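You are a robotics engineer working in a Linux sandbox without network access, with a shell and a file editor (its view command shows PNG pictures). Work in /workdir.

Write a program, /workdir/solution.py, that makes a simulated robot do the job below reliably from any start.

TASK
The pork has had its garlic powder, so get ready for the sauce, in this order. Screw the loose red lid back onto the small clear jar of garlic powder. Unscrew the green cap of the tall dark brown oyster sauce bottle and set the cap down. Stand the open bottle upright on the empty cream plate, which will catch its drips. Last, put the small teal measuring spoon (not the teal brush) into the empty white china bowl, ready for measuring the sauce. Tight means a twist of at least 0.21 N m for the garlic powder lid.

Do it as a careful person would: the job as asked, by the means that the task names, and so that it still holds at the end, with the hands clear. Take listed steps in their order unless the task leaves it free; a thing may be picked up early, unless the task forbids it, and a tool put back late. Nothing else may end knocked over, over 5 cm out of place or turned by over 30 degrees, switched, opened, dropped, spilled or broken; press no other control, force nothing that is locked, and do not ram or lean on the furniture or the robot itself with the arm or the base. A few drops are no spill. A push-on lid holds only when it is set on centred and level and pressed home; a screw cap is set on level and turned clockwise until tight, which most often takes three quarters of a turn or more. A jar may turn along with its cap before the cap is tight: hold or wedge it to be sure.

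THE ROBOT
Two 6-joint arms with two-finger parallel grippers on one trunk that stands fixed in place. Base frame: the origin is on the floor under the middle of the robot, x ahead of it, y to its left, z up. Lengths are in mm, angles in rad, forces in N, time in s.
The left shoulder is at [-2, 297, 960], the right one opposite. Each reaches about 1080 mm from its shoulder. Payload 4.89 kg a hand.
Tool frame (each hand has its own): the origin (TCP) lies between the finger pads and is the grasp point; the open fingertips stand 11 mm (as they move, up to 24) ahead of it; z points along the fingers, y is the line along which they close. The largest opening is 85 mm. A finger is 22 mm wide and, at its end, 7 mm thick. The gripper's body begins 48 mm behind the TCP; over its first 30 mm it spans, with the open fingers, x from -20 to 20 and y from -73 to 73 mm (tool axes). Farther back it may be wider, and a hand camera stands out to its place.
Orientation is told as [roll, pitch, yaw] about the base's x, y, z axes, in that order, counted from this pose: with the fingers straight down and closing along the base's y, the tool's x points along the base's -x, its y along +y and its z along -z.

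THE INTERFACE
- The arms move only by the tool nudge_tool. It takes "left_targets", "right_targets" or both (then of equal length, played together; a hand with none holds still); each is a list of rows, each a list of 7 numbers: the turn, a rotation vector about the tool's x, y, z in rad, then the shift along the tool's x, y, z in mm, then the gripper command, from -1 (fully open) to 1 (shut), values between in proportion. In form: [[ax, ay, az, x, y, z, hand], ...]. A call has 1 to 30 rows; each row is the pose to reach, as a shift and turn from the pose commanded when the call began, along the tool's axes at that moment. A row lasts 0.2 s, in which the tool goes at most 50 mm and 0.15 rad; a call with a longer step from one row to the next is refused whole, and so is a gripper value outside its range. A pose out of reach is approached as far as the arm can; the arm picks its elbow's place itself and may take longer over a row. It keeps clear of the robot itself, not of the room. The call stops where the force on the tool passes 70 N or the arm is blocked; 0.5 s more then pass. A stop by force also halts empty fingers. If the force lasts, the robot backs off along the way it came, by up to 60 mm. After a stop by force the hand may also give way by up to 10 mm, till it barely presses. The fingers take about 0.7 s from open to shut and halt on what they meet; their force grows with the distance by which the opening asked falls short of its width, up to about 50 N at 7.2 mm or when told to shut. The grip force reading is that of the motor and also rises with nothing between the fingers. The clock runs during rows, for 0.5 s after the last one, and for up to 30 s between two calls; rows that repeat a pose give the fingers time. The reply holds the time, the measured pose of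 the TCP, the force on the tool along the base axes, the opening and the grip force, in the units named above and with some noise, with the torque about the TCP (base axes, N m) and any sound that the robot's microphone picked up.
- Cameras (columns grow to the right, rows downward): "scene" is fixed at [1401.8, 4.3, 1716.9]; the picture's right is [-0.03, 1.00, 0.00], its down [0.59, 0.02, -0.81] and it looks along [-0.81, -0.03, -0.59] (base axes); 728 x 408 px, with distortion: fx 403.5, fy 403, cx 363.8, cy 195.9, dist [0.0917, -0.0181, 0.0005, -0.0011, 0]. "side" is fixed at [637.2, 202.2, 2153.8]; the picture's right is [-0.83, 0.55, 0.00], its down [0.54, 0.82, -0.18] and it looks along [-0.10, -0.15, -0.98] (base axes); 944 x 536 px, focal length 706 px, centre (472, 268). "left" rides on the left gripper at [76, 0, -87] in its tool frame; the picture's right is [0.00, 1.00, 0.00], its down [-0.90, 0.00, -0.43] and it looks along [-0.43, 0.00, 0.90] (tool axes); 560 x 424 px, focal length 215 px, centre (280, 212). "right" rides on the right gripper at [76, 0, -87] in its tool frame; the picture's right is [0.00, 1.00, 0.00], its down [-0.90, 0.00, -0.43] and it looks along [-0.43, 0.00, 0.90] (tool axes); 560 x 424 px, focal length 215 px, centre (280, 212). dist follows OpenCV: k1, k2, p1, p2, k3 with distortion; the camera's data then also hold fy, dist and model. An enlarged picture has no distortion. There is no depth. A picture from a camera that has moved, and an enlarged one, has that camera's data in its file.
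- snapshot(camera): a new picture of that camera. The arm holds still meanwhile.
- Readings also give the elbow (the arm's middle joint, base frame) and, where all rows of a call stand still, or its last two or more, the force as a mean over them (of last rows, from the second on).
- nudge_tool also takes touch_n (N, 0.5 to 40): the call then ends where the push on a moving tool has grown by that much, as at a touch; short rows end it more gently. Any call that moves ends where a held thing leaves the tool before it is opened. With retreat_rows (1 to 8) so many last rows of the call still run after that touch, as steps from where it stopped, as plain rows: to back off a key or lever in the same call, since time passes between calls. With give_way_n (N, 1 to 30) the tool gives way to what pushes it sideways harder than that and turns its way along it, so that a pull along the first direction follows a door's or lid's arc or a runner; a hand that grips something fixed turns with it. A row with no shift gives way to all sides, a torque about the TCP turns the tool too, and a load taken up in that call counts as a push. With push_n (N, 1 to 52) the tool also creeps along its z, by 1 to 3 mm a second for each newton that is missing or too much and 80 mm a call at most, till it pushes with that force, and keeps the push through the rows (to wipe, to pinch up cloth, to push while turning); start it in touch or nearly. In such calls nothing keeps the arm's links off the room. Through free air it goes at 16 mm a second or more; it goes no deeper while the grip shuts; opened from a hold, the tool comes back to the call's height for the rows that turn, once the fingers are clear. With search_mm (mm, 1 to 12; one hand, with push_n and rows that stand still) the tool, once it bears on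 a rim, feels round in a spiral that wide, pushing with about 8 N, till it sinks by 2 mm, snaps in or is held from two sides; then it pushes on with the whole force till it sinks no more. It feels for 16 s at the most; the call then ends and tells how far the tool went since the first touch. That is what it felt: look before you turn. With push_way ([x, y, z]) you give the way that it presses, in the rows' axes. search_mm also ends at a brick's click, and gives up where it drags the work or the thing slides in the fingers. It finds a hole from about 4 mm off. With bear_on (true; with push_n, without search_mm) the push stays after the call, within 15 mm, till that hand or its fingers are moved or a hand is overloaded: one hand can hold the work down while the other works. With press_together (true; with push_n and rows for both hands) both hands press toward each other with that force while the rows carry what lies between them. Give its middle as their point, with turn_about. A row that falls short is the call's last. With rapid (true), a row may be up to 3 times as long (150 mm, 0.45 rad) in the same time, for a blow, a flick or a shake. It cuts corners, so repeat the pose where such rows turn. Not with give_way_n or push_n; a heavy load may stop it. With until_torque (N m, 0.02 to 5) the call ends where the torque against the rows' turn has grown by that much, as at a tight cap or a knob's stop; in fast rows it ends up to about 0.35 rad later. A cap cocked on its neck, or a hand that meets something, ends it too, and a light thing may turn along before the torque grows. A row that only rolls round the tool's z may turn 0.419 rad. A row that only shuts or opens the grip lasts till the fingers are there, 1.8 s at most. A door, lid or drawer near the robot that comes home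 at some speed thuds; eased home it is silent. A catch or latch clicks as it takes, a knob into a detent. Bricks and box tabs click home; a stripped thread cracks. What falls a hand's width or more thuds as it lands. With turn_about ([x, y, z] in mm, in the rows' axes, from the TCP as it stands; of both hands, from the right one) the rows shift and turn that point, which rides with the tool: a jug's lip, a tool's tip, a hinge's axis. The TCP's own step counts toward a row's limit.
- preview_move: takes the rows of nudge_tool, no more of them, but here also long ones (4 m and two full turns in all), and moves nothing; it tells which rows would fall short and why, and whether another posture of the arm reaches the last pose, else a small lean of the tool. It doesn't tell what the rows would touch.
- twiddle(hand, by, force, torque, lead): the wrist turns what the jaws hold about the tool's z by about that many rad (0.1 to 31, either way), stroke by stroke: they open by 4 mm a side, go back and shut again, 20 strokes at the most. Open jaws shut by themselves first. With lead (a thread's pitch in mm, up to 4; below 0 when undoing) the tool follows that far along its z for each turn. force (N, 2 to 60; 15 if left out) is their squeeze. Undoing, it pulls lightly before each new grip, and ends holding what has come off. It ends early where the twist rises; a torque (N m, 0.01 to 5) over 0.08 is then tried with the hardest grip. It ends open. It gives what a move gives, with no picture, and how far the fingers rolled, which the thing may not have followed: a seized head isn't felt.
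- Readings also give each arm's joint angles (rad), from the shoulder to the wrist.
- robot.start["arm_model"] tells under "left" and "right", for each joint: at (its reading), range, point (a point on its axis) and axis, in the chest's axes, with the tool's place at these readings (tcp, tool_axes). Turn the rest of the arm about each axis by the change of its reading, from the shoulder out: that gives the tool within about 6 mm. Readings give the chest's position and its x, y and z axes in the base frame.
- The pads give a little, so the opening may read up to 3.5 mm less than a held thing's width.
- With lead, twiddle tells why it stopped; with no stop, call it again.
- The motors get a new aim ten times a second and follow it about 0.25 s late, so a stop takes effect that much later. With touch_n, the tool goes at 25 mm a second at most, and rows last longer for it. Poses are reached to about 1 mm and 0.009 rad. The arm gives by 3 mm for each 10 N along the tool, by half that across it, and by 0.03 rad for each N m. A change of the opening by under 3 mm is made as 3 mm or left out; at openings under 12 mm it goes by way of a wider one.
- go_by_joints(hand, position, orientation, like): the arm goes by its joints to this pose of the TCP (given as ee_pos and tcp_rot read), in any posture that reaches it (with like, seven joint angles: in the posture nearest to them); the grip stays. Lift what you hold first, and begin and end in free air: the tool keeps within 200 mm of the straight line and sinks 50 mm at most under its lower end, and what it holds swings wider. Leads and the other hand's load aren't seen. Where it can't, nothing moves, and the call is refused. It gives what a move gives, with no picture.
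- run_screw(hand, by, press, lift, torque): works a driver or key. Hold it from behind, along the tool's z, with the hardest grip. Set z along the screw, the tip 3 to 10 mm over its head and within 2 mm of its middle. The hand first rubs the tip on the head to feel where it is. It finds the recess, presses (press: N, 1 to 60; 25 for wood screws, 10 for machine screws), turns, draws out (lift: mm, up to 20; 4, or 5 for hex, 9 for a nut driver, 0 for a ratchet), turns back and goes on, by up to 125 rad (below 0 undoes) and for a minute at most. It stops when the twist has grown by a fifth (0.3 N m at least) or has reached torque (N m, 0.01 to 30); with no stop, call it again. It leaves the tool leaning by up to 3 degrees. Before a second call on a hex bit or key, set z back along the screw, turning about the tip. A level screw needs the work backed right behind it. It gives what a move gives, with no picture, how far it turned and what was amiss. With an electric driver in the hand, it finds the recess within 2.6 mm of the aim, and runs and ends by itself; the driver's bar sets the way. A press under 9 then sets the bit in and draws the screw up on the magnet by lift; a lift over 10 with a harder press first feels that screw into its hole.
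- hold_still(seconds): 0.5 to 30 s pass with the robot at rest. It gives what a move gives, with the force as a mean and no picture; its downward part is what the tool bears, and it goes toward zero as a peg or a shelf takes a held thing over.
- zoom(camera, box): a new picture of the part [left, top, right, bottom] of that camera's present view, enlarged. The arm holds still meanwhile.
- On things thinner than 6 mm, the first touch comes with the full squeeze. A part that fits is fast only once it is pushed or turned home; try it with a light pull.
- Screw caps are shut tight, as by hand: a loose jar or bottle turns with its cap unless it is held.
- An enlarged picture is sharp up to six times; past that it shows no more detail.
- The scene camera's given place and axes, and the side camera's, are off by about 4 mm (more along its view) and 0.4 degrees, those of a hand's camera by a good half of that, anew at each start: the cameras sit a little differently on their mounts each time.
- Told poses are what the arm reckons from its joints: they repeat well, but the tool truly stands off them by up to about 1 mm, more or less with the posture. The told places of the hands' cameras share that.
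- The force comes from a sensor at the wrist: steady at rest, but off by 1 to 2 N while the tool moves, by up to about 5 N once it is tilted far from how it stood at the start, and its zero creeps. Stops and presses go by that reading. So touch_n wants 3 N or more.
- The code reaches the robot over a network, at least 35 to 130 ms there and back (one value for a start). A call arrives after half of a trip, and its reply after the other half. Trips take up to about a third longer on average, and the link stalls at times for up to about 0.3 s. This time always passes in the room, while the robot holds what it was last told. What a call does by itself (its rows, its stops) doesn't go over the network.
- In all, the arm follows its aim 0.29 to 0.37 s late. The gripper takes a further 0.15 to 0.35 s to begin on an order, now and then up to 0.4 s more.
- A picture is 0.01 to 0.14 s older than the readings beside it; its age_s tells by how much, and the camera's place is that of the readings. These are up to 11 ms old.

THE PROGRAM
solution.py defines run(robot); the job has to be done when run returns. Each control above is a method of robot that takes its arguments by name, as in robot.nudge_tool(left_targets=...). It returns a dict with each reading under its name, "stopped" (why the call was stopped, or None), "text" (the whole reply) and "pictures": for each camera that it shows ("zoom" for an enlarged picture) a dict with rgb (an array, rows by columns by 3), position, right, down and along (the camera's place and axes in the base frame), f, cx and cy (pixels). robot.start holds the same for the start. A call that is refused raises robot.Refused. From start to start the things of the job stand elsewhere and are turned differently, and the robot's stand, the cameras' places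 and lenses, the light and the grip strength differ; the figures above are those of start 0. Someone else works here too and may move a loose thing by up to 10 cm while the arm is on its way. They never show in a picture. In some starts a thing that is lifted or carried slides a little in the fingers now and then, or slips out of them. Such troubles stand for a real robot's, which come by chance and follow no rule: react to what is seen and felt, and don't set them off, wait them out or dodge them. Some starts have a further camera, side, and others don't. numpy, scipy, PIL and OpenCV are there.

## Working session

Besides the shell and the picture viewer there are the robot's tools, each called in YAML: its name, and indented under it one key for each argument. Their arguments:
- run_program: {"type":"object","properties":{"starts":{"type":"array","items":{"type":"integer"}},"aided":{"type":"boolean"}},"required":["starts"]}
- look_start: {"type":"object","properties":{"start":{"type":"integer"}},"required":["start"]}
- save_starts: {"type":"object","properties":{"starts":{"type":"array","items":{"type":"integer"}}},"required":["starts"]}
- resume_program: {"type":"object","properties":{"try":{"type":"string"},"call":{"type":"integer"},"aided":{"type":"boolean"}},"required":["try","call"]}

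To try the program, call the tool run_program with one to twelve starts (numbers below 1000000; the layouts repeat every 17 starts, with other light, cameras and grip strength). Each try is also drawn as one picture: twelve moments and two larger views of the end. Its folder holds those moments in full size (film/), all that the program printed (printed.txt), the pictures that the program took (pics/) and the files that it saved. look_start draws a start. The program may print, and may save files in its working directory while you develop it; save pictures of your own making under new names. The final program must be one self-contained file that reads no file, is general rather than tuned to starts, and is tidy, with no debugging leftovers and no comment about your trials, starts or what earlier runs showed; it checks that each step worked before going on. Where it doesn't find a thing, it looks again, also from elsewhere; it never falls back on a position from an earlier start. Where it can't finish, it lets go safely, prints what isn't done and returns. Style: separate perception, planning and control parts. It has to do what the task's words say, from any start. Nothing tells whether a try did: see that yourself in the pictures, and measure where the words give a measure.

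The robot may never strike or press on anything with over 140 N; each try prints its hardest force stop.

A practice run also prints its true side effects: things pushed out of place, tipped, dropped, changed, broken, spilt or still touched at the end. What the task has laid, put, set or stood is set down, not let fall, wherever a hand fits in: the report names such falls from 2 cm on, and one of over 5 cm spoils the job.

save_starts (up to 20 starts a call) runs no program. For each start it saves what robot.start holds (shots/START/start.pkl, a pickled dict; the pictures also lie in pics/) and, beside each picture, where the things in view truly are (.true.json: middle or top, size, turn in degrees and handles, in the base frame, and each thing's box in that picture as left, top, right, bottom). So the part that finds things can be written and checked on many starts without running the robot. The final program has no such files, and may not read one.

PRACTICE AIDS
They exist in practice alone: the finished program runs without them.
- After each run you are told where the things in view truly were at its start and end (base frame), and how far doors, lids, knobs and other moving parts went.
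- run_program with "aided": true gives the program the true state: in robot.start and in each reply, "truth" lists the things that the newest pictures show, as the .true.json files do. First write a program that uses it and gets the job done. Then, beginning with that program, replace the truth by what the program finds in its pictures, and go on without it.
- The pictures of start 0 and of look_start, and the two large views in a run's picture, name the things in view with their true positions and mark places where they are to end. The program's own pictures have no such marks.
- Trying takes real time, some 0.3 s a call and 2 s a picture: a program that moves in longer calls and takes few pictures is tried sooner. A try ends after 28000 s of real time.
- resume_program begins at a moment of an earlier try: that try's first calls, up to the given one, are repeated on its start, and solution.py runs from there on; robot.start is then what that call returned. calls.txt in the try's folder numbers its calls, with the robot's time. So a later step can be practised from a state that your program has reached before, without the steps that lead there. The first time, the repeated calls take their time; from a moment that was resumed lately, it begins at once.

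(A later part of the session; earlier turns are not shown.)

View /workdir/view/m.png

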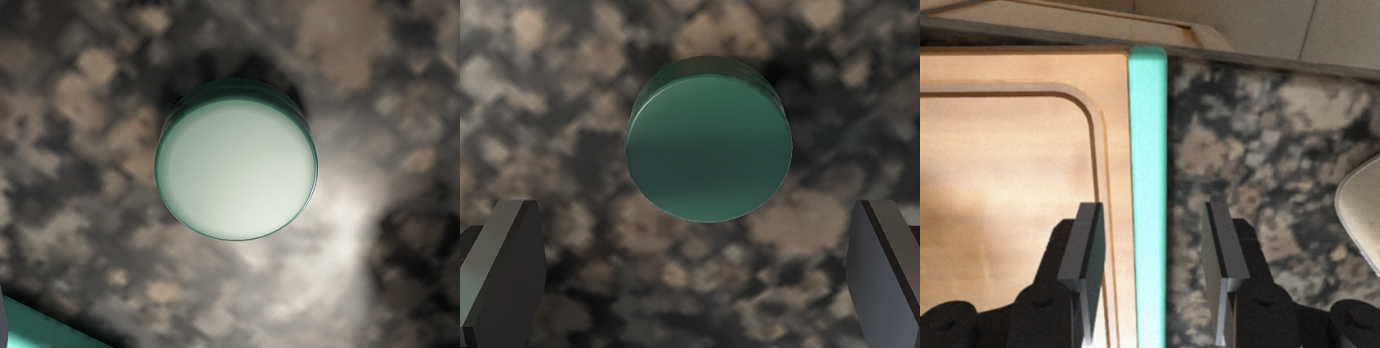

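```bash
cd /workdir; wc -l dev/parts/*.py; cat dev/parts/a_head.py; cat dev/parts/b_see.py
```

```text
  174 dev/parts/a_head.py
  496 dev/parts/b_see.py
  260 dev/parts/c_plan.py
  148 dev/parts/d_ctl.py
  677 dev/parts/e_job.py
 1755 total
"""Close the garlic powder, open the oyster sauce, stand it on the plate, put the spoon in the bowl.

Lengths are in mm, angles in rad, forces in N, all in the robot's base frame.
A tool pose is [x, y, z, lean_x, lean_y, yaw]: from "fingers straight down" the tool is spun by
yaw about the vertical and then leant by the level rotation vector (lean_x, lean_y).

Parts: the things' shapes, geometry, perception, planning, control, and the steps of the job.
"""
import contextlib
import copy
import itertools

import cv2
import numpy as np
from scipy import ndimage, optimize
from scipy.spatial.transform import Rotation

# ======================================================================================
# The things' shapes
# ======================================================================================

COUNTER = 914.0
WIDE_OPEN, FINGER_WIDTH = 85.0, 22.0
WORK_AREA = ((300.0, -620.0), (1100.0, 420.0))
LID_RADIUS, LID_HEIGHT = 32.0, 16.0
JAR_RIM = COUNTER + 112.0
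LID_HOME = JAR_RIM - 13.0
CAP_RADIUS, CAP_HEIGHT = 20.5, 14.0
CAP_FOOT = COUNTER + 283.0
BAND_RADIUS, BAND_LEVEL = 24.5, 237.0
BOTTLE_RADIUS = 42.0
BOTTLE_TAPER = ((40.0, 55.0, 68.3, 78.0), (268.0, 224.0, 186.0, 158.0))  # widths, and their heights
PLATE_RADIUS, PLATE_RIM, PLATE_FLOOR, PLATE_FLOOR_RADIUS = 100.0, 24.0, 5.0, 62.0
BOWL_RIM = 87.0
BOWL_INSIDE = ((42, 56, 62, 69, 76, 99), (10, 20, 30, 60, 87, 200))  # radii, and their heights
PORK_BOWL_RADIUS, PORK_BOWL_FOOT, PORK_BOWL_HEIGHT = 168.0, 125.0, 141.0
SPOON_HEAD, SPOON_HEAD_RADIUS, SPOON_END = -49.5, 15.5, 65.0

# What the arms keep clear of: stacks of rings (foot and top above the counter, outer and inner radius).
SOLIDS = {
    "bottle": [(0, 135, 42, 0), (135, 165, 39, 0), (165, 195, 36, 0), (195, 230, 32, 0), (230, 265, 27, 0),
               (265, 298, 22, 0)],
    "jar": [(0, 100, 39, 0), (100, 118, 33, 0)],
    "bowl": [(0, 30, 68, 40), (30, 60, 76, 61), (60, 88, 83, 70)],
    "plate": [(0, 25, 101, 0)],
    "pork bowl": [(0, 55, 115, 0), (55, 85, 138, 0), (85, 112, 156, 0), (112, 142, 170, 0)],
    "brush": [(0, 78, 60, 0), (78, 130, 42, 0)],
}


# ======================================================================================
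# Geometry
# ======================================================================================

FINGERS_DOWN = np.diag([-1.0, 1.0, -1.0])


def unit(vector):
    vector = np.asarray(vector, float)
    return vector / np.maximum(np.linalg.norm(vector, axis=-1, keepdims=True), 1e-9)


def heading(angle):
    return np.stack([np.cos(angle), np.sin(angle)], axis=-1)


def distance(a, b):
    return float(np.hypot(a[0] - b[0], a[1] - b[1]))


def wrapped(angle):
    return (angle + np.pi) % (2 * np.pi) - np.pi


def make_pose(xy, z, yaw=0.0, lean=(0.0, 0.0)):
    return np.array([xy[0], xy[1], z, lean[0], lean[1], yaw], float)


def lean_toward(direction, angle):
    """The lean that swings the fingertips toward a level direction."""
    return angle * np.array([direction[1], -direction[0]])


def shifted(pose, shift):
    return pose + np.r_[shift, 0.0, 0.0, 0.0]


def raised(pose, rise):
    return shifted(pose, (0.0, 0.0, rise))


def spun(pose, turn):
    return pose + np.array([0.0, 0.0, 0.0, 0.0, 0.0, turn])


def drawn_back(pose, way):
    return shifted(pose, -way * tool_axes(pose)[:, 2])


def tool_axes(poses):
    """The tool's axes (as columns) for one pose or an array of poses."""
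    poses = np.asarray(poses, float)
    lean = Rotation.from_rotvec(poses[..., 3:6] * (1.0, 1.0, 0.0))
    spin = Rotation.from_rotvec(poses[..., 3:6] * (0.0, 0.0, 1.0))
    return (lean * spin).as_matrix() @ FINGERS_DOWN


def pose_from_axes(position, axes, near_yaw):
    swing = np.cross([0.0, 0.0, -1.0], axes[:, 2])
    lean = unit(swing) * np.arctan2(np.linalg.norm(swing), -axes[2, 2])
    spin = Rotation.from_rotvec(-lean).as_matrix() @ axes @ FINGERS_DOWN
    yaw = near_yaw + wrapped(np.arctan2(spin[1, 0], spin[0, 0]) - near_yaw)
    return np.r_[position, lean[:2], yaw]


def placed(points, pose):
    """A thing's own points in the base frame; its pose is told like a tool's, by its foot."""
    return pose[:3] + points @ (tool_axes(pose) @ FINGERS_DOWN).T


def poses_between(start, goal, step, turn_step):
    """Evenly spaced poses after start, up to and including goal."""
    change = goal - start
    count = max(1.0, np.linalg.norm(change[:3]) / step,
                (np.linalg.norm(change[3:5]) + abs(change[5])) / turn_step)
    count = int(np.ceil(count))
    return start + np.outer(np.arange(1, count + 1) / count, change)


def fingertip_reach(opening):
    """How far the fingertips stand ahead of the TCP at an opening."""
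    return float(np.interp(opening, [0, 20, 41, 64, 76, 85], [24, 23.5, 21.5, 17.5, 14, 11]))


def hand_spheres(opening):
    """The gripper and its camera as spheres (x, y, z, radius) in the tool frame."""
    half, tip = opening / 2, fingertip_reach(opening)
    knuckle = 49 + opening / 8
    spheres = [(76, 0, -87, 24), (50, 0, -100, 17), (-38, 0, -88, 22), (-38, 0, -58, 17), (0, 0, -68, 27)]
    spheres += [(0, 0, z, 41) for z in range(-92, -300, -20)]
    for side in (-1, 1):
        spheres += [(x, side * (half + 4), tip - back, 6) for x in (-6, 6) for back in (6, 16)]
        spheres += [(0, side * (half + 9), tip - 30, 13), (0, side * (half + 13), tip - 48, 16),
                    (0, side * knuckle, -58, 18), (0, side * (knuckle - 16), -72, 21)]
    return np.array(spheres, float)


class Hold:
    """How a thing lies in the hand: its foot and its axes in the tool frame."""

    def __init__(self, tool, thing):
        axes = tool_axes(tool)
        self.foot = (thing[:3] - tool[:3]) @ axes
        self.axes = axes.T @ tool_axes(thing) @ FINGERS_DOWN

    def thing(self, tool):
        """The thing's pose at a pose of the tool."""
        axes = tool_axes(tool)
        return pose_from_axes(tool[:3] + axes @ self.foot, axes @ self.axes @ FINGERS_DOWN, 0.0)

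    def tool(self, thing, near_yaw):
        """The tool's pose that gives the thing a pose."""
        axes = tool_axes(thing) @ FINGERS_DOWN @ self.axes.T
        return pose_from_axes(thing[:3] - axes @ self.foot, axes, near_yaw)

    def level(self, xy, z, yaw):
        """The tool's pose, at a spin of its own, that has the thing level with its foot at a place."""
        pose = make_pose(xy, z, yaw)
        pose[3:5] = np.cross(tool_axes(pose) @ self.axes[:, 2], (0.0, 0.0, 1.0))[:2]
        return shifted(pose, -tool_axes(pose) @ self.foot)

    def spheres(self, own):
        """The thing's own spheres (x, y, z, radius) in the tool frame."""
        return np.c_[self.foot + own[:, :3] @ self.axes.T, own[:, 3]]


# ======================================================================================
# Perception
# ======================================================================================

def redness(rgb):
    return 255 * (rgb[..., 0] - rgb[..., 1]) / (rgb[..., 0] + rgb[..., 1] + 20)


def ruddiness(rgb):
    """Like redness, but alike for a red thing's pale and deep parts."""
    return np.clip(rgb[..., 0] - rgb[..., 1] - np.maximum(rgb[..., 1] - rgb[..., 2], 0), 0, 32)


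def greenness(rgb):
    return rgb[..., 1] - rgb[..., 0]


def whiteness(rgb):
    return rgb.min(axis=-1)


def tealness(rgb):
    cyan = np.minimum(rgb[..., 1], rgb[..., 2])
    return np.clip(((cyan - rgb[..., 0]) / np.minimum(cyan + rgb[..., 0] + 40, 300) - 0.06) / 0.12, 0, 1)


def meatiness(rgb):
    """Marks the pink pork, the purple onion and the green scallion."""
    red, green, blue = np.moveaxis(rgb, -1, 0)
    pink = (red > 1.1 * green) & (red < 1.6 * green) & (blue > 0.93 * green) & (red > 130)
    return 1.0 * (pink | ((green > 1.1 * red) & (green > 1.4 * blue) & (green > 110)))


def gaudiness(rgb):
    return rgb.max(axis=-1) - rgb.min(axis=-1)


class Look:
    """How a thing shows: a colour that falls by some contrast at the outline of a stack of rings.

    rings are (height, radius), the plainest first; inside is the colour's range within the outline;
    bleed is how many pixels the colour spreads past it; usual is the share of it that mostly shows.
    """

    def __init__(self, colour, contrast, inside, rings, squareness=2.0, foot=COUNTER, bleed=0.0, usual=0.9):
        self.colour, self.contrast, self.inside = colour, contrast, inside
        self.foot, self.bleed, self.usual = foot, bleed, usual
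        self.top, self.radius = rings[0]
        self.round = squareness == 2.0
        around = heading(np.arange(96) * np.pi / 48)
        around /= np.sum(np.abs(around) ** squareness, axis=1, keepdims=True) ** (1 / squareness)
        self.points = np.concatenate([np.c_[radius * around, np.full(96, z)] for z, radius in rings])


LID_RINGS = [(16, 30.8), (14.8, 32.1), (0, 32.1)]
CAP_RINGS = [(14, 19.9), (13.2, 20.4), (0.3, 20.4)]
LOOSE_LID = Look(redness, 35, (80, 256), LID_RINGS, bleed=1.1)
HELD_LID = Look(ruddiness, 11, (19, 256), LID_RINGS, bleed=2.8)
SHUT_JAR = Look(redness, 35, (50, 256), LID_RINGS, foot=LID_HOME, bleed=1.1)
OPEN_JAR = Look(whiteness, 40, (50, 256), [(83.4, 33.0), (112, 26.0), (3, 33.0)], squareness=3.17)
LOOSE_CAP = Look(greenness, 15, (12, 75), CAP_RINGS, usual=0.7)
SHUT_BOTTLE = Look(greenness, 15, (12, 75), CAP_RINGS, foot=CAP_FOOT)
PLATE = Look(whiteness, 45, (110, 256), [(20, 100.3), (0, 60.0)])
BOWL = Look(whiteness, 35, (90, 256), [(87, 81.8), (60, 75.3), (30, 68.2), (0, 42.0)], usual=0.7)


class View:
    """A picture with its camera; mount is a shift and small turn that corrects the camera's place."""

    def __init__(self, picture, mount=None):
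        self.mount = np.zeros(6) if mount is None else mount
        self.rgb = np.asarray(picture["rgb"], np.float32)[..., :3]
        self.position = np.array(picture["position"], float)
        self.axes = np.stack([picture[name] for name in ("right", "down", "along")], axis=1).astype(float)
        self.focal = np.array([picture["f"], picture.get("fy") or picture["f"]], float)
        self.centre = np.array([picture["cx"], picture["cy"]], float) - 0.5
        self.lens = np.zeros(5) if picture.get("dist") is None else np.array(picture["dist"], float)
        self.hidden = np.zeros(self.rgb.shape[:2], np.uint8)
        self.tints = {}

    def project(self, points, mount=None):
        mount = self.mount if mount is None else mount
        local = (np.asarray(points, float) - self.position) @ self.axes - mount[:3]
        local = local - np.cross(mount[3:], local)
        flat = local[..., :2] / np.maximum(local[..., 2:], 1.0)
        if self.lens.any():
            x, y = flat[..., 0], flat[..., 1]
            r2 = np.minimum(x * x + y * y, 3.0)
            k1, k2, p1, p2, k3 = self.lens[:5]
            gain = 1 + r2 * (k1 + r2 * (k2 + r2 * k3))
            flat = np.stack([x * gain + 2 * p1 * x * y + p2 * (r2 + 2 * x * x),
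                             y * gain + p1 * (r2 + 2 * y * y) + 2 * p2 * x * y], axis=-1)
        return flat * self.focal + self.centre

    def scale(self, point):
        """Pixels per mm at a point."""
        return self.focal[0] / max((point - self.position) @ self.axes[:, 2], 1.0)

    def sample(self, colour, pixels):
        """A colour's strength at a table of pixels; nan where the picture does not show them."""
        if colour not in self.tints:
            self.tints[colour] = np.where(self.hidden, np.nan, colour(self.rgb)).astype(np.float32)
        pixels = np.clip(pixels, -9, 9999).astype(np.float32)
        return cv2.remap(self.tints[colour], pixels[..., 0], pixels[..., 1], cv2.INTER_LINEAR,
                         borderMode=cv2.BORDER_CONSTANT, borderValue=np.nan)

    def hide_fingers(self, pose, opening):
        """Leave out the part of a hand camera's picture that its own gripper covers."""
        spheres = hand_spheres(opening)
        spheres = spheres[(spheres[:, 2] > -75) & (spheres[:, 0] < 40)]
        centres = pose[:3] + spheres[:, :3] @ tool_axes(pose).T
        for pixel, centre, radius in zip(self.project(centres), centres, spheres[:, 3]):
            cv2.circle(self.hidden, tuple(int(value) for value in pixel), int(radius * self.scale(centre)), 1, -1)

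    def from_above(self, colour, grid, z):
        """A colour's strength over a grid of places at one height."""
        return self.sample(colour, self.project(np.dstack([grid, np.full(grid.shape[:2], z)])))


class Trace:
    """The edges that one view shows near a thing's expected outline."""

    COUNT = 90

    def __init__(self, view, look, pose, reach):
        self.view, self.scale = view, view.scale(placed(np.array([0.0, 0.0, look.top]), pose))
        self.points, self.normals = self.outline(look, pose)
        pixels = view.project(placed(self.points, pose))
        step = max(0.4, 0.12 * self.scale)
        half = int(max(reach * self.scale, 2.0) / step) + 6
        offsets = step * np.arange(-half, half + 1)
        lines = pixels[:, None] + offsets[None, :, None] * self.normals[:, None]
        along = 1.5 * step * self.normals[:, None, ::-1] * (1, -1)
        profile = np.mean([view.sample(look.colour, lines + side * along) for side in (-1, 0, 1)], axis=0)
        self.visible = np.isfinite(profile[:, half - 6:half + 7]).all(axis=1)
        fall = -ndimage.gaussian_filter1d(profile, 2.0, axis=1, order=1, truncate=2.5)
        fall = np.nan_to_num(fall)[:, 5:-5] * (1 - 0.4 * (offsets[5:-5] / offsets[-1]) ** 2)
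        rows, peak = np.arange(self.COUNT), np.argmax(fall[:, 1:-1], axis=1) + 1
        before, top, after = (fall[rows, peak + side] for side in (-1, 0, 1))
        between = np.clip(0.5 * (before - after) / np.minimum(before - 2 * top + after, -1e-6), -1, 1)
        self.edges = pixels + (offsets[peak + 5] + step * between - look.bleed)[:, None] * self.normals
        self.found = self.visible & (np.nan_to_num(profile[rows, peak] - profile[rows, peak + 10]) > look.contrast)

    def outline(self, look, pose):
        """Evenly spaced points of the thing that lie on its outline, with outward directions."""
        pixels = self.view.project(placed(look.points, pose))
        hull = cv2.convexHull(pixels.astype(np.float32), returnPoints=False)[:, 0]
        hull = np.r_[hull, hull[0]]
        sides = np.diff(pixels[hull], axis=0)
        ends = np.r_[0.0, np.cumsum(np.linalg.norm(sides, axis=1) + 1e-9)]
        marks = (np.arange(self.COUNT) + 0.5) * ends[-1] / self.COUNT
        points = np.stack([np.interp(marks, ends, look.points[hull, axis]) for axis in range(3)], axis=1)
        return points, unit(sides[np.searchsorted(ends, marks) - 1, ::-1] * (1, -1))

    def misfit(self, pose, mount=None):
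        """How far each found edge lies off the outline, in units of what is to be expected."""
        pixels = self.view.project(placed(self.points[self.found], pose), mount)
        off = np.sum((self.edges[self.found] - pixels) * self.normals[self.found], axis=1)
< truncated lines 342-384 >
...unt):
    """The places of a map's highest separate peaks."""
    cells = np.argwhere((scores == ndimage.maximum_filter(scores, spacing)) & (scores > 0))
    cells = cells[np.argsort(-scores[tuple(cells.T)])[:count]]
    return [grid[tuple(cell)] for cell in cells]


def ring_scores(view, look, grid):
    """For each place, how much of a ring of the thing's size shows its colour's fall."""
    step = distance(grid[0, 0], grid[0, 1])
    colour = view.from_above(look.colour, grid, look.foot + look.top)
    fitting = (colour > look.inside[0]) & (colour < look.inside[1])
    scores = np.zeros(colour.shape)
    for direction in heading(np.arange(20) * np.pi / 10):
        inner, outer = (tuple(np.round(-direction * (look.radius + gap) / step).astype(int)) for gap in (-7, 9))
        fall = np.roll(colour, inner, (0, 1)) - np.roll(colour, outer, (0, 1))
        scores += np.roll(fitting, inner, (0, 1)) * np.clip(np.nan_to_num(fall) / look.contrast, 0, 1.0) / 20
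    return ndimage.gaussian_filter(scores, 1.0)


def fit_anew(view, look, xy, reach):
    """The best fit near a place, for a thing whose turn is not known."""
    yaws = [0.0] if look.round else [0.0, np.pi / 6, np.pi / 3]
    return max((Fit(view, look, make_pose(xy, look.foot, yaw), reach) for yaw in yaws), key=lambda fit: fit.support)


def best_place(look, views, grid, allowed, count):
    """Of the likeliest allowed places, the one where the views best show a thing; None if none does."""
    scores = sum(ring_scores(view, look, grid) ** 2 for view in views) * allowed
    best, place = 0.6, None
    for xy in peaks(scores, grid, 9, count):
        fits = [fit for fit in (fit_anew(view, look, xy, 12.0) for view in views)
                if fit.support > 0.3 and distance(fit.pose, xy) < 18]
        support = sum(fit.support ** 2 for fit in fits)
        if support > best and max(fit.support for fit in fits) > 0.55:
            weights = [(fit.support * fit.trace.scale) ** 2 for fit in fits]
            best, place = support, np.average([fit.pose[:2] for fit in fits], axis=0, weights=weights)
    return place


def spoon_probes():
    """Groups of points, each with whether it lies on the spoon; x runs from head to handle's end."""
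    along = np.linspace(-28, 60, 12)
    half_width, height = np.interp(along, [-34, 65], [4.5, 7.0]), np.interp(along, [-34, 65], [12.0, 3.0])
    rim = heading(np.arange(12) * np.pi / 6)

    def head(margin, directions):
        return np.c_[(SPOON_HEAD_RADIUS + margin) * directions + (SPOON_HEAD, 0), np.full(len(directions), 12.0)]

    def handle(margin):
        return np.concatenate([np.c_[along, side * (half_width + margin), height] for side in (-1, 1)])

    return [(head(-4.0, rim), True), (handle(-3.5), True), (head(6.0, rim[rim[:, 0] < 0.6]), False),
            (handle(6.0), False), (np.array([(72.0, 0.0, 3.0), (80.0, 0.0, 3.0)]), False)]


def spoon_match(view, poses):
    """For each pose, how well the view shows a teal spoon lying there, from 0 to 1."""
    match, axes = np.ones(len(poses)), tool_axes(poses) @ FINGERS_DOWN
    for probes, on_spoon in spoon_probes():
        points = poses[:, None, :3] + np.einsum("nij,kj->nki", axes, probes)
        teal = view.sample(tealness, view.project(points))
        teal = np.nan_to_num(teal, nan=0.4 if on_spoon else 0.1).mean(axis=1)
        match *= teal if on_spoon else (1 - teal) ** 2
    return match


def fit_spoon(view, guess, reach):
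    """The spoon's best pose near a guess, as (match, pose)."""
    steps = np.array([(x, y, 0, 0, 0, turn / 45) for x, y, turn in itertools.product(range(-3, 4), repeat=3)])
    pose = guess
    for share in (0.33, 0.16, 0.08):
        poses = pose + steps * max(reach * share, 1.0)
        match = spoon_match(view, poses)
        weights = np.exp((match - match.max()) / 0.03)
        pose = weights @ poses / weights.sum()
    return float(match.max()), pose


def find_spoon(views):
    """The pose in which the views best show the spoon lying on the counter; None if they do not."""
    head = Look(tealness, 0.5, (0.3, 2.0), [(12.0, SPOON_HEAD_RADIUS)])
    grid = place_grid(*WORK_AREA, 4.0)
    yaws, found = np.arange(72) * np.pi / 36, []
    for xy in peaks(sum(ring_scores(view, head, grid) ** 2 for view in views), grid, 9, 8):
        poses = np.array([make_pose(xy - SPOON_HEAD * heading(yaw), COUNTER, yaw) for yaw in yaws])
        guess = poses[np.argmax(sum(spoon_match(view, poses) for view in views))]
        fits = [(*fit_spoon(view, guess, 12.0), view.scale(guess[:3])) for view in views]
        _, pose, _ = max(fits, key=lambda fit: fit[0] ** 2 * fit[2])
        found.append((sum(match ** 2 for match, _, _ in fits), pose))
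    support, pose = max(found, key=lambda candidate: candidate[0], default=(0.0, None))
    return pose if support > 0.15 else None


def find_pork_bowl(views):
    """The big bowl's place: roughly from the heap in it, then from its faint rim."""
    step = 6.0
    grid = place_grid(np.subtract(WORK_AREA[0], 170), WORK_AREA[1], step)
    out = np.linalg.norm(place_grid((-156, -156), (157, 157), step), axis=-1)
    heap, around = out < 118, (out > 130) & (out < 156)
    kernel = (heap / heap.sum() - 0.5 * around / around.sum()).astype(np.float32)
    scores = 0.0
    for view in views:
        meat = np.nan_to_num(view.from_above(meatiness, grid, COUNTER + 105))
        meat = cv2.morphologyEx(meat, cv2.MORPH_CLOSE, np.ones((5, 5)))
        scores += np.maximum(cv2.filter2D(meat, -1, kernel), 0) ** 2
    if scores.max() < 0.15:
        return None
    xy = peaks(scores, grid, 9, 1)[0]
    rim = Look(whiteness, 12, (-1, 256), [(PORK_BOWL_HEIGHT, PORK_BOWL_RADIUS)], usual=1.0)
    fits = [Fit(view, rim, make_pose(xy, COUNTER), 20.0) for view in views]
    weights = [1e-3] + [(fit.support > 0.4) * (fit.support * fit.trace.scale) ** 2 for fit in fits]
    return np.average([xy] + [fit.pose[:2] for fit in fits], axis=0, weights=weights)


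def find_brush(views, spoon):
    """Where the views agree that something teal stands up near the spoon; None if nothing does."""
    grid = place_grid(spoon[:2] - 260, spoon[:2] + 260, 3.0)
    scores = 0.0
    for height in (70, 90, 110):
        votes = 0.0
        for view in views:
            teal = view.from_above(tealness, grid, COUNTER + height)
            near = ndimage.maximum_filter(np.nan_to_num(teal), 5) > 0.9
            votes += 1.0 * near - 0.6 * (np.isfinite(teal) & ~near)
        scores += ndimage.maximum_filter(np.maximum(votes - 1.0, 0), 9)
    out = np.linalg.norm(grid - spoon[:2], axis=-1)
    scores *= (scores > 0.7) & (out > 100) & (out < 240)
    return next(iter(peaks(ndimage.gaussian_filter(scores, 2.0), grid, 25, 1)), None)


def band_scores(view, grid, foot):
    """For each place, how well the view shows the green band round the neck of a bottle standing there."""
    facing = np.arctan2(*np.moveaxis(view.position[:2] - grid, -1, 0)[::-1])
    turns = np.linspace(-1.1, 1.1, 7)

    def green(rise, radius, turns):
        level = np.full(facing.shape, foot + BAND_LEVEL + rise)
        points = [np.dstack([grid + radius * heading(facing + turn), level]) for turn in turns]
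        return np.mean([np.abs(view.sample(greenness, view.project(row)) - 55) < 43 for row in points], axis=0)

    scores = (green(0, BAND_RADIUS, turns) * (1 - green(-22, 29, turns)) * (1 - green(24, 21, turns[2:5]))
              * (1 - green(0, BAND_RADIUS + 9, (-1.6, 1.6))))
    return ndimage.gaussian_filter(scores ** 2, 1.5)


def find_band(views, near, foot):
    """An upright bottle's place, or None; all views vote on it, then the first and nearest has the last word."""
    grid = place_grid(near - 130, near + 130, 2.0)
    scores = np.array([band_scores(view, grid, foot) for view in views])
    if scores.sum(axis=0).max() < 0.45:
        return None
    xy = peaks(scores.sum(axis=0), grid, 9, 1)[0]
    close_by = scores[0] * (np.linalg.norm(grid - xy, axis=-1) < 28)
    return peaks(close_by, grid, 9, 1)[0] if close_by.max() > 0.3 else xy


def teal_area(view, xy, z, inner, outer):
    """How many square mm of teal show in a level ring round a place."""
    grid = place_grid(xy - outer, xy + outer, 2.0)
    out = np.linalg.norm(grid - xy, axis=-1)
    return 4.0 * np.sum((view.from_above(tealness, grid, z) > 0.7) & (out >= inner) & (out <= outer))


def is_bare(view, xy, radius):
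    """Whether a view shows nothing coloured on the counter round a place."""
    colours = view.from_above(gaudiness, place_grid(xy - radius, xy + radius, 3.0), COUNTER)
    return np.mean(colours < 75) > 0.97


def calibrate(series, mount):
    """The camera mount that makes each series of fits of one thing agree, and the things' poses."""
    spread = np.array([3.0, 3.0, 3.0, 0.004, 0.004, 0.004])

    def poses(values):
        changes = values[6:].reshape(-1, 3)
        return [fits[-1].pose + (x, y, 0, 0, 0, 0.02 * turn) for fits, (x, y, turn) in zip(series, changes)]

    def residuals(values, slack):
        misfits = [0.35 * softened(fit.trace.misfit(pose, values[:6] * spread) / slack)
                   for fits, pose in zip(series, poses(values)) for fit in fits]
        return np.concatenate([values[:6], 0.02 * values[6:], *misfits])

    values = np.r_[mount / spread, np.zeros(3 * len(series))]
    for slack in (15.0, 2.0):
        values = optimize.least_squares(residuals, values, args=(slack,)).x
    return values[:6] * spread, poses(values)


class Sight:
    """Takes pictures and keeps the things' places up to date."""

    SURE = 0.6

    def __init__(self, link):
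        self.link, self.places = link, {}
        self.looks = {"lid": LOOSE_LID, "bottle": SHUT_BOTTLE, "plate": PLATE, "bowl": BOWL, "jar": OPEN_JAR}
        self.mount, self.series = np.zeros(6), []
        pictures = link.readings["pictures"]
        self.fixed = [camera for camera in ("scene", "side") if camera in pictures]
        self.overviews = [self.view(camera, pictures[camera]) for camera in ("left", "right") if camera in pictures]
        self.first_view, self.first_pose = self.take("right"), link.pose("right")

    def view(self, camera, picture):
        view = View(picture, self.mount if camera == "right" else None)
        if camera in ("left", "right"):
            view.hide_fingers(self.link.pose(camera), self.link.gap(camera))
        return view

    def take(self, camera):
        return self.view(camera, self.link.call("snapshot", camera=camera)["pictures"][camera])

    def take_all(self):
        return [self.take(camera) for camera in ["right"] + self.fixed]

    def close_up(self, point, radius):
        """An enlarged view of the right camera round a point, or its whole view."""
        pose, lens = self.link.pose("right"), copy.copy(self.first_view)
        turn = tool_axes(pose) @ tool_axes(self.first_pose).T
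        lens.position, lens.axes = pose[:3] + turn @ (lens.position - self.first_pose[:3]), turn @ lens.axes
        size = np.array(lens.hidden.shape[::-1], float)
        half = max(radius * lens.scale(point), size[1] / 12) * size / size[1]
        if half[1] > 0.4 * size[1]:
            return self.take("right")
        middle = np.clip(lens.project(point), half, size - half)
        box = [int(value) for value in np.r_[middle - half, middle + half]]
        return self.view("right", self.link.call("zoom", camera="right", box=box)["pictures"]["zoom"])

    def vacant(self, name, grid):
        """For each place, whether the other things leave room for a thing there."""
        radii = {other: look.radius for other, look in self.looks.items() if other != name}
        radii["pork bowl"] = PORK_BOWL_FOOT
        return np.all([np.linalg.norm(grid - self.places[other], axis=-1) > self.looks[name].radius + radius - 30
                       for other, radius in radii.items() if self.places.get(other) is not None], axis=0)

    def find(self, name, views, near=None):
        """Note where the views show a thing, if they do, anywhere or near a place."""
        look = self.looks[name]
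        low, high = np.array(WORK_AREA if near is None else (near - 130, near + 130))
        grid = place_grid(low - look.radius - 12, high + look.radius + 12, 4.0)
        allowed = np.all((grid >= low) & (grid <= high), axis=-1) & self.vacant(name, grid)
        place = best_place(look, views, grid, allowed, 10 if near is None else 4)
        if place is not None and (near is None or distance(place, near) > 12):
            self.places[name] = place
        return place is not None

    def watch(self):
        """Take new pictures and follow whatever has been moved."""
        views = self.take_all()
        for name in self.looks:
            self.find(name, views, self.places.get(name))
        return views

    def calibrated(self):
        return any(len(fits) > 2 for _, fits in self.series)

    def measure(self, name, calibrating=False, sure=SURE):
        """A thing's pose from an enlarged view of its known place; None if it is not there."""
        look, xy = self.looks[name], self.places[name]
        view = self.close_up(np.r_[xy, look.foot + look.top], look.radius + 24)
        rough = fit_anew(view, look, xy, 14.0)
        fit = Fit(view, look, rough.pose, 4.0, np.array([99, 99, 6, 0, 0, 0 if look.round else 1.0]))
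        if fit.support < sure or fit.pose[2] < look.foot - 14:
            return None
        if abs(fit.pose[2] - look.foot) < 9:
            fit.pose[2] = look.foot
            fit.pose[:2] = optimize.least_squares(
                lambda xy: softened(fit.trace.misfit(np.r_[xy, fit.pose[2:]]) / 6), rough.pose[:2]).x
            if calibrating:
                self.learn(look, fit)
        self.places[name] = fit.pose[:2].copy()
        return fit.pose

    def learn(self, look, fit):
        """Refine the right camera's mount by one more fit, unless the thing has moved meanwhile."""
        earlier = [fits for known, fits in self.series[-1:] if known is look and distance(fits[-1].pose, fit.pose) < 16]
        if earlier:
            earlier[0].append(fit)
        else:
            self.series.append((look, [fit]))
        self.mount[:], poses = calibrate([fits for _, fits in self.series], self.mount)
        fit.pose = poses[-1]

    def held_lid(self, hold):
        """How the lid now lies in the right hand, given how it lay; None if it does not show."""
        tool = self.link.pose("right")
        expected = hold.thing(tool)
        view = self.close_up(raised(expected, LID_HEIGHT / 2)[:3], LID_RADIUS + 20)
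        loose = Fit(view, HELD_LID, expected, 10.0, np.array([20, 20, 6, 0.15, 0.15, 0]))
        if loose.support < 0.4:
            return None
        if abs(loose.pose[2] - expected[2]) > 2.5 or np.linalg.norm(loose.pose[3:5] - tool[3:5]) > 0.06:
            return Hold(tool, loose.pose)
        return Hold(tool, Fit(view, HELD_LID, make_pose(loose.pose, expected[2], 0.0, tool[3:5]), 3.0).pose)
```

```bash
cd /workdir; sed -n 165,212p dev/parts/b_see.py; cat dev/parts/d_ctl.py
```

```text
    """Residuals whose squares grow only slowly, so that stray edges count little."""
    return np.sign(misfit) * np.sqrt(np.log1p(misfit ** 2))


class Fit:
    """A thing's pose as fitted to its outline in one view."""

    def __init__(self, view, look, guess, reach, freedom=None):
        if freedom is None:
            freedom = np.array([100.0, 100.0, 0.0, 0.0, 0.0, 0.0 if look.round else 3.0])
        self.pose, free = guess.copy(), freedom > 0
        for share in (1.0, 0.6, 0.3, 0.15):
            self.trace = Trace(view, look, self.pose, max(reach * share, 1.2))
            if self.trace.found.sum() < 12:
                break
            slack = max(1.0, 0.25 * reach * share * self.trace.scale / (0.35 + 0.15 * self.trace.scale))
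            self.pose[free] = optimize.least_squares(
                self.residuals, self.pose[free], args=(guess, freedom, slack if share > 0.2 else 1.0),
                x_scale=np.array([1, 1, 1, 0.03, 0.03, 0.1])[free], ftol=1e-4, max_nfev=15).x
        agreeing = np.sum(np.abs(self.trace.misfit(self.pose)) < 2.5)
        self.support = agreeing / Trace.COUNT / look.usual
        face = placed(look.points[:96:4] * np.array([0.45, 0.65, 0.85])[:, None, None] ** (1, 1, 0), self.pose)
        colours = view.sample(look.colour, view.project(face))
        low, high = look.inside
        if np.sum((colours > low) & (colours < high)) < 0.3 * np.isfinite(colours).sum():
            self.support = 0.0

    def residuals(self, values, guess, freedom, slack):
        pose, free = self.pose.copy(), freedom > 0
        pose[free] = values
        return np.r_[softened(self.trace.misfit(pose) / slack), (values - guess[free]) / freedom[free]]


def place_grid(low, high, step):
    return np.stack(np.meshgrid(np.arange(low[0], high[0], step), np.arange(low[1], high[1], step),
                                indexing="ij"), axis=-1)


def peaks(scores, grid, spacing, count):
    """The places of a map's highest separate peaks."""
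    cells = np.argwhere((scores == ndimage.maximum_filter(scores, spacing)) & (scores > 0))
    cells = cells[np.argsort(-scores[tuple(cells.T)])[:count]]
    return [grid[tuple(cell)] for cell in cells]


def ring_scores(view, look, grid):
    """For each place, how much of a ring of the thing's size shows its colour's fall."""
    step = distance(grid[0, 0], grid[0, 1])


# ======================================================================================
# Control
# ======================================================================================

class Setback(Exception):
    """A step did not work; it may be tried again."""


class Slip(Setback):
    """What a hand held has slipped out of its fingers."""


class Link:
    """The robot's controls, with the newest readings kept."""

    def __init__(self, robot):
        self.robot = robot
        self.readings = robot.start

    def call(self, control, **arguments):
        try:
            reply = getattr(self.robot, control)(**arguments)
        except self.robot.Refused as refusal:
            raise Setback(f"{control} was refused: {refusal}") from refusal
        if "left_ee_pos" in reply:
            self.readings = reply
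        return reply

    def pose(self, side, near_yaw=0.0):
        axes = Rotation.from_euler("xyz", self.readings[f"{side}_tcp_rot"]).as_matrix() @ FINGERS_DOWN
        return pose_from_axes(np.array(self.readings[f"{side}_ee_pos"], float), axes, near_yaw)

    def gap(self, side):
        return float(self.readings[f"{side}_finger_gap"])


class Hand:
    """Moves one arm; keeps track of the pose that it was last told and of what it carries."""

    def __init__(self, link, side, planner):
        self.link, self.side, self.plan = link, side, planner
        self.opening = WIDE_OPEN
        self.told = link.pose(side)
        self.hold, self.load, self.empty_gap = None, None, 0.0

    def reading(self, name):
        return np.array(self.link.readings[f"{self.side}_{name}"], float)

    @property
    def pose(self):
        return self.link.pose(self.side, self.told[5])

    @property
    def gap(self):
        return self.link.gap(self.side)

    @property
    def force(self):
        return self.reading("ft_force")

    @property
    def torque(self):
        return self.reading("ft_torque")

    def rows(self, poses):
        axes = tool_axes(self.told)
        turns = Rotation.from_matrix(axes.T @ tool_axes(poses)).as_rotvec()
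        shifts = (poses[:, :3] - self.told[:3]) @ axes
        return np.c_[turns, shifts, np.full(len(poses), 1 - 2 * self.opening / WIDE_OPEN)].tolist()

    def play(self, poses, **options):
        """Run through poses; returns why the arm stopped early, or None."""
        poses, stopped = np.atleast_2d(poses), None
        while len(poses) and not stopped:
            turned = np.linalg.norm(poses[:, 3:] - self.told[3:], axis=1)
            count = max(1, min(30, int(np.argmax(np.r_[turned, np.inf] > 2.8))))
            part, poses = poses[:count], poses[count:]
            reply = self.link.call("nudge_tool", **{f"{self.side}_targets": self.rows(part)}, **options)
            stopped = reply["stopped"]
            self.told = self.pose if "short by" in reply["text"] else self.told_after(part, stopped)
            if "left the tool" in str(stopped) or (self.hold is not None and self.gap < self.empty_gap):
                self.hold, self.load = None, None
                raise Slip(f"what the {self.side} hand held has slipped out")
        return stopped

    def told_after(self, poses, stopped):
        """The commanded pose after a call: its last, the measured one, or the nearest on its way."""
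        if not stopped:
            return poses[-1].copy()
        if "line" not in stopped:
            return self.pose
        way = np.concatenate([poses_between(a, b, 0.1, 0.002) for a, b in zip([self.told, *poses], poses)])
        return way[np.argmin(np.linalg.norm((way - self.pose) * (1, 1, 1, 30, 30, 30), axis=1))]

    def go(self, goal, step=40.0, turn_step=0.14, **options):
        return self.play(poses_between(self.told, goal, step, turn_step), **options)

    def feel(self, goal, force=4.0, step=4.0):
        """Go toward a pose; returns whether the hand touched something on the way."""
        return self.go(goal, step, touch_n=force) is not None

    def way_to(self, goal, step, ignore=()):
        """Poses a step apart along a route that is clear of the known things."""
        if goal is None:
            raise Setback(f"no pose with room for the {self.side} hand")
        route = self.plan.route(self.told, goal, self.gap, self.load, ignore)
        if route is None:
            raise Setback(f"no clear way for the {self.side} hand")
        return [pose for a, b in zip([self.told] + route, route) if np.abs(b - a).max() > 1e-6
                for pose in poses_between(a, b, step, 0.14)]

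    def travel(self, goal, step=40.0):
        """Go to a pose by a clear route, and make up for what the tool then stands off it."""
        poses = self.way_to(goal, step)
        stopped = self.play(poses) if poses else None
        off = self.pose[:3] - goal[:3]
        if stopped or np.linalg.norm(off) > 15:
            self.told = self.pose
            raise Setback(f"the {self.side} hand did not get to its pose: {stopped}")
        if np.linalg.norm(off) > 1.2:
            self.told[:3] = self.pose[:3]
            self.go(goal)

    def grip(self, opening):
        """Set the fingers' opening; 0 squeezes whatever is between them, any other lets it go."""
        if opening or self.hold is None:
            self.hold, self.load = None, None
        if opening != self.opening:
            self.opening = opening
            self.play(self.told)

    def rest(self, pose=None):
        """Stand still, here or at a pose close by, so that force and torque are read as means."""
        return self.play(np.tile(self.told if pose is None else pose, (4, 1)))

    def take(self, thing, spheres):
        """Note that the hand carries a thing that now has a pose."""
        self.hold, self.empty_gap = Hold(self.pose, thing), max(1.5, self.gap / 2 - 6)
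        self.load = self.hold.spheres(spheres)

    def withdraw(self, way):
        """Let go of anything but a load, and draw back along the fingers if they are near something."""
        if self.hold is None and self.opening == 0:
            self.grip(min(self.gap + 18, WIDE_OPEN))
        if self.told[2] < COUNTER + 60 or self.plan.clearance(self.told, self.gap, self.load)[0] < 12:
            self.go(drawn_back(self.told, way), 15.0)
```

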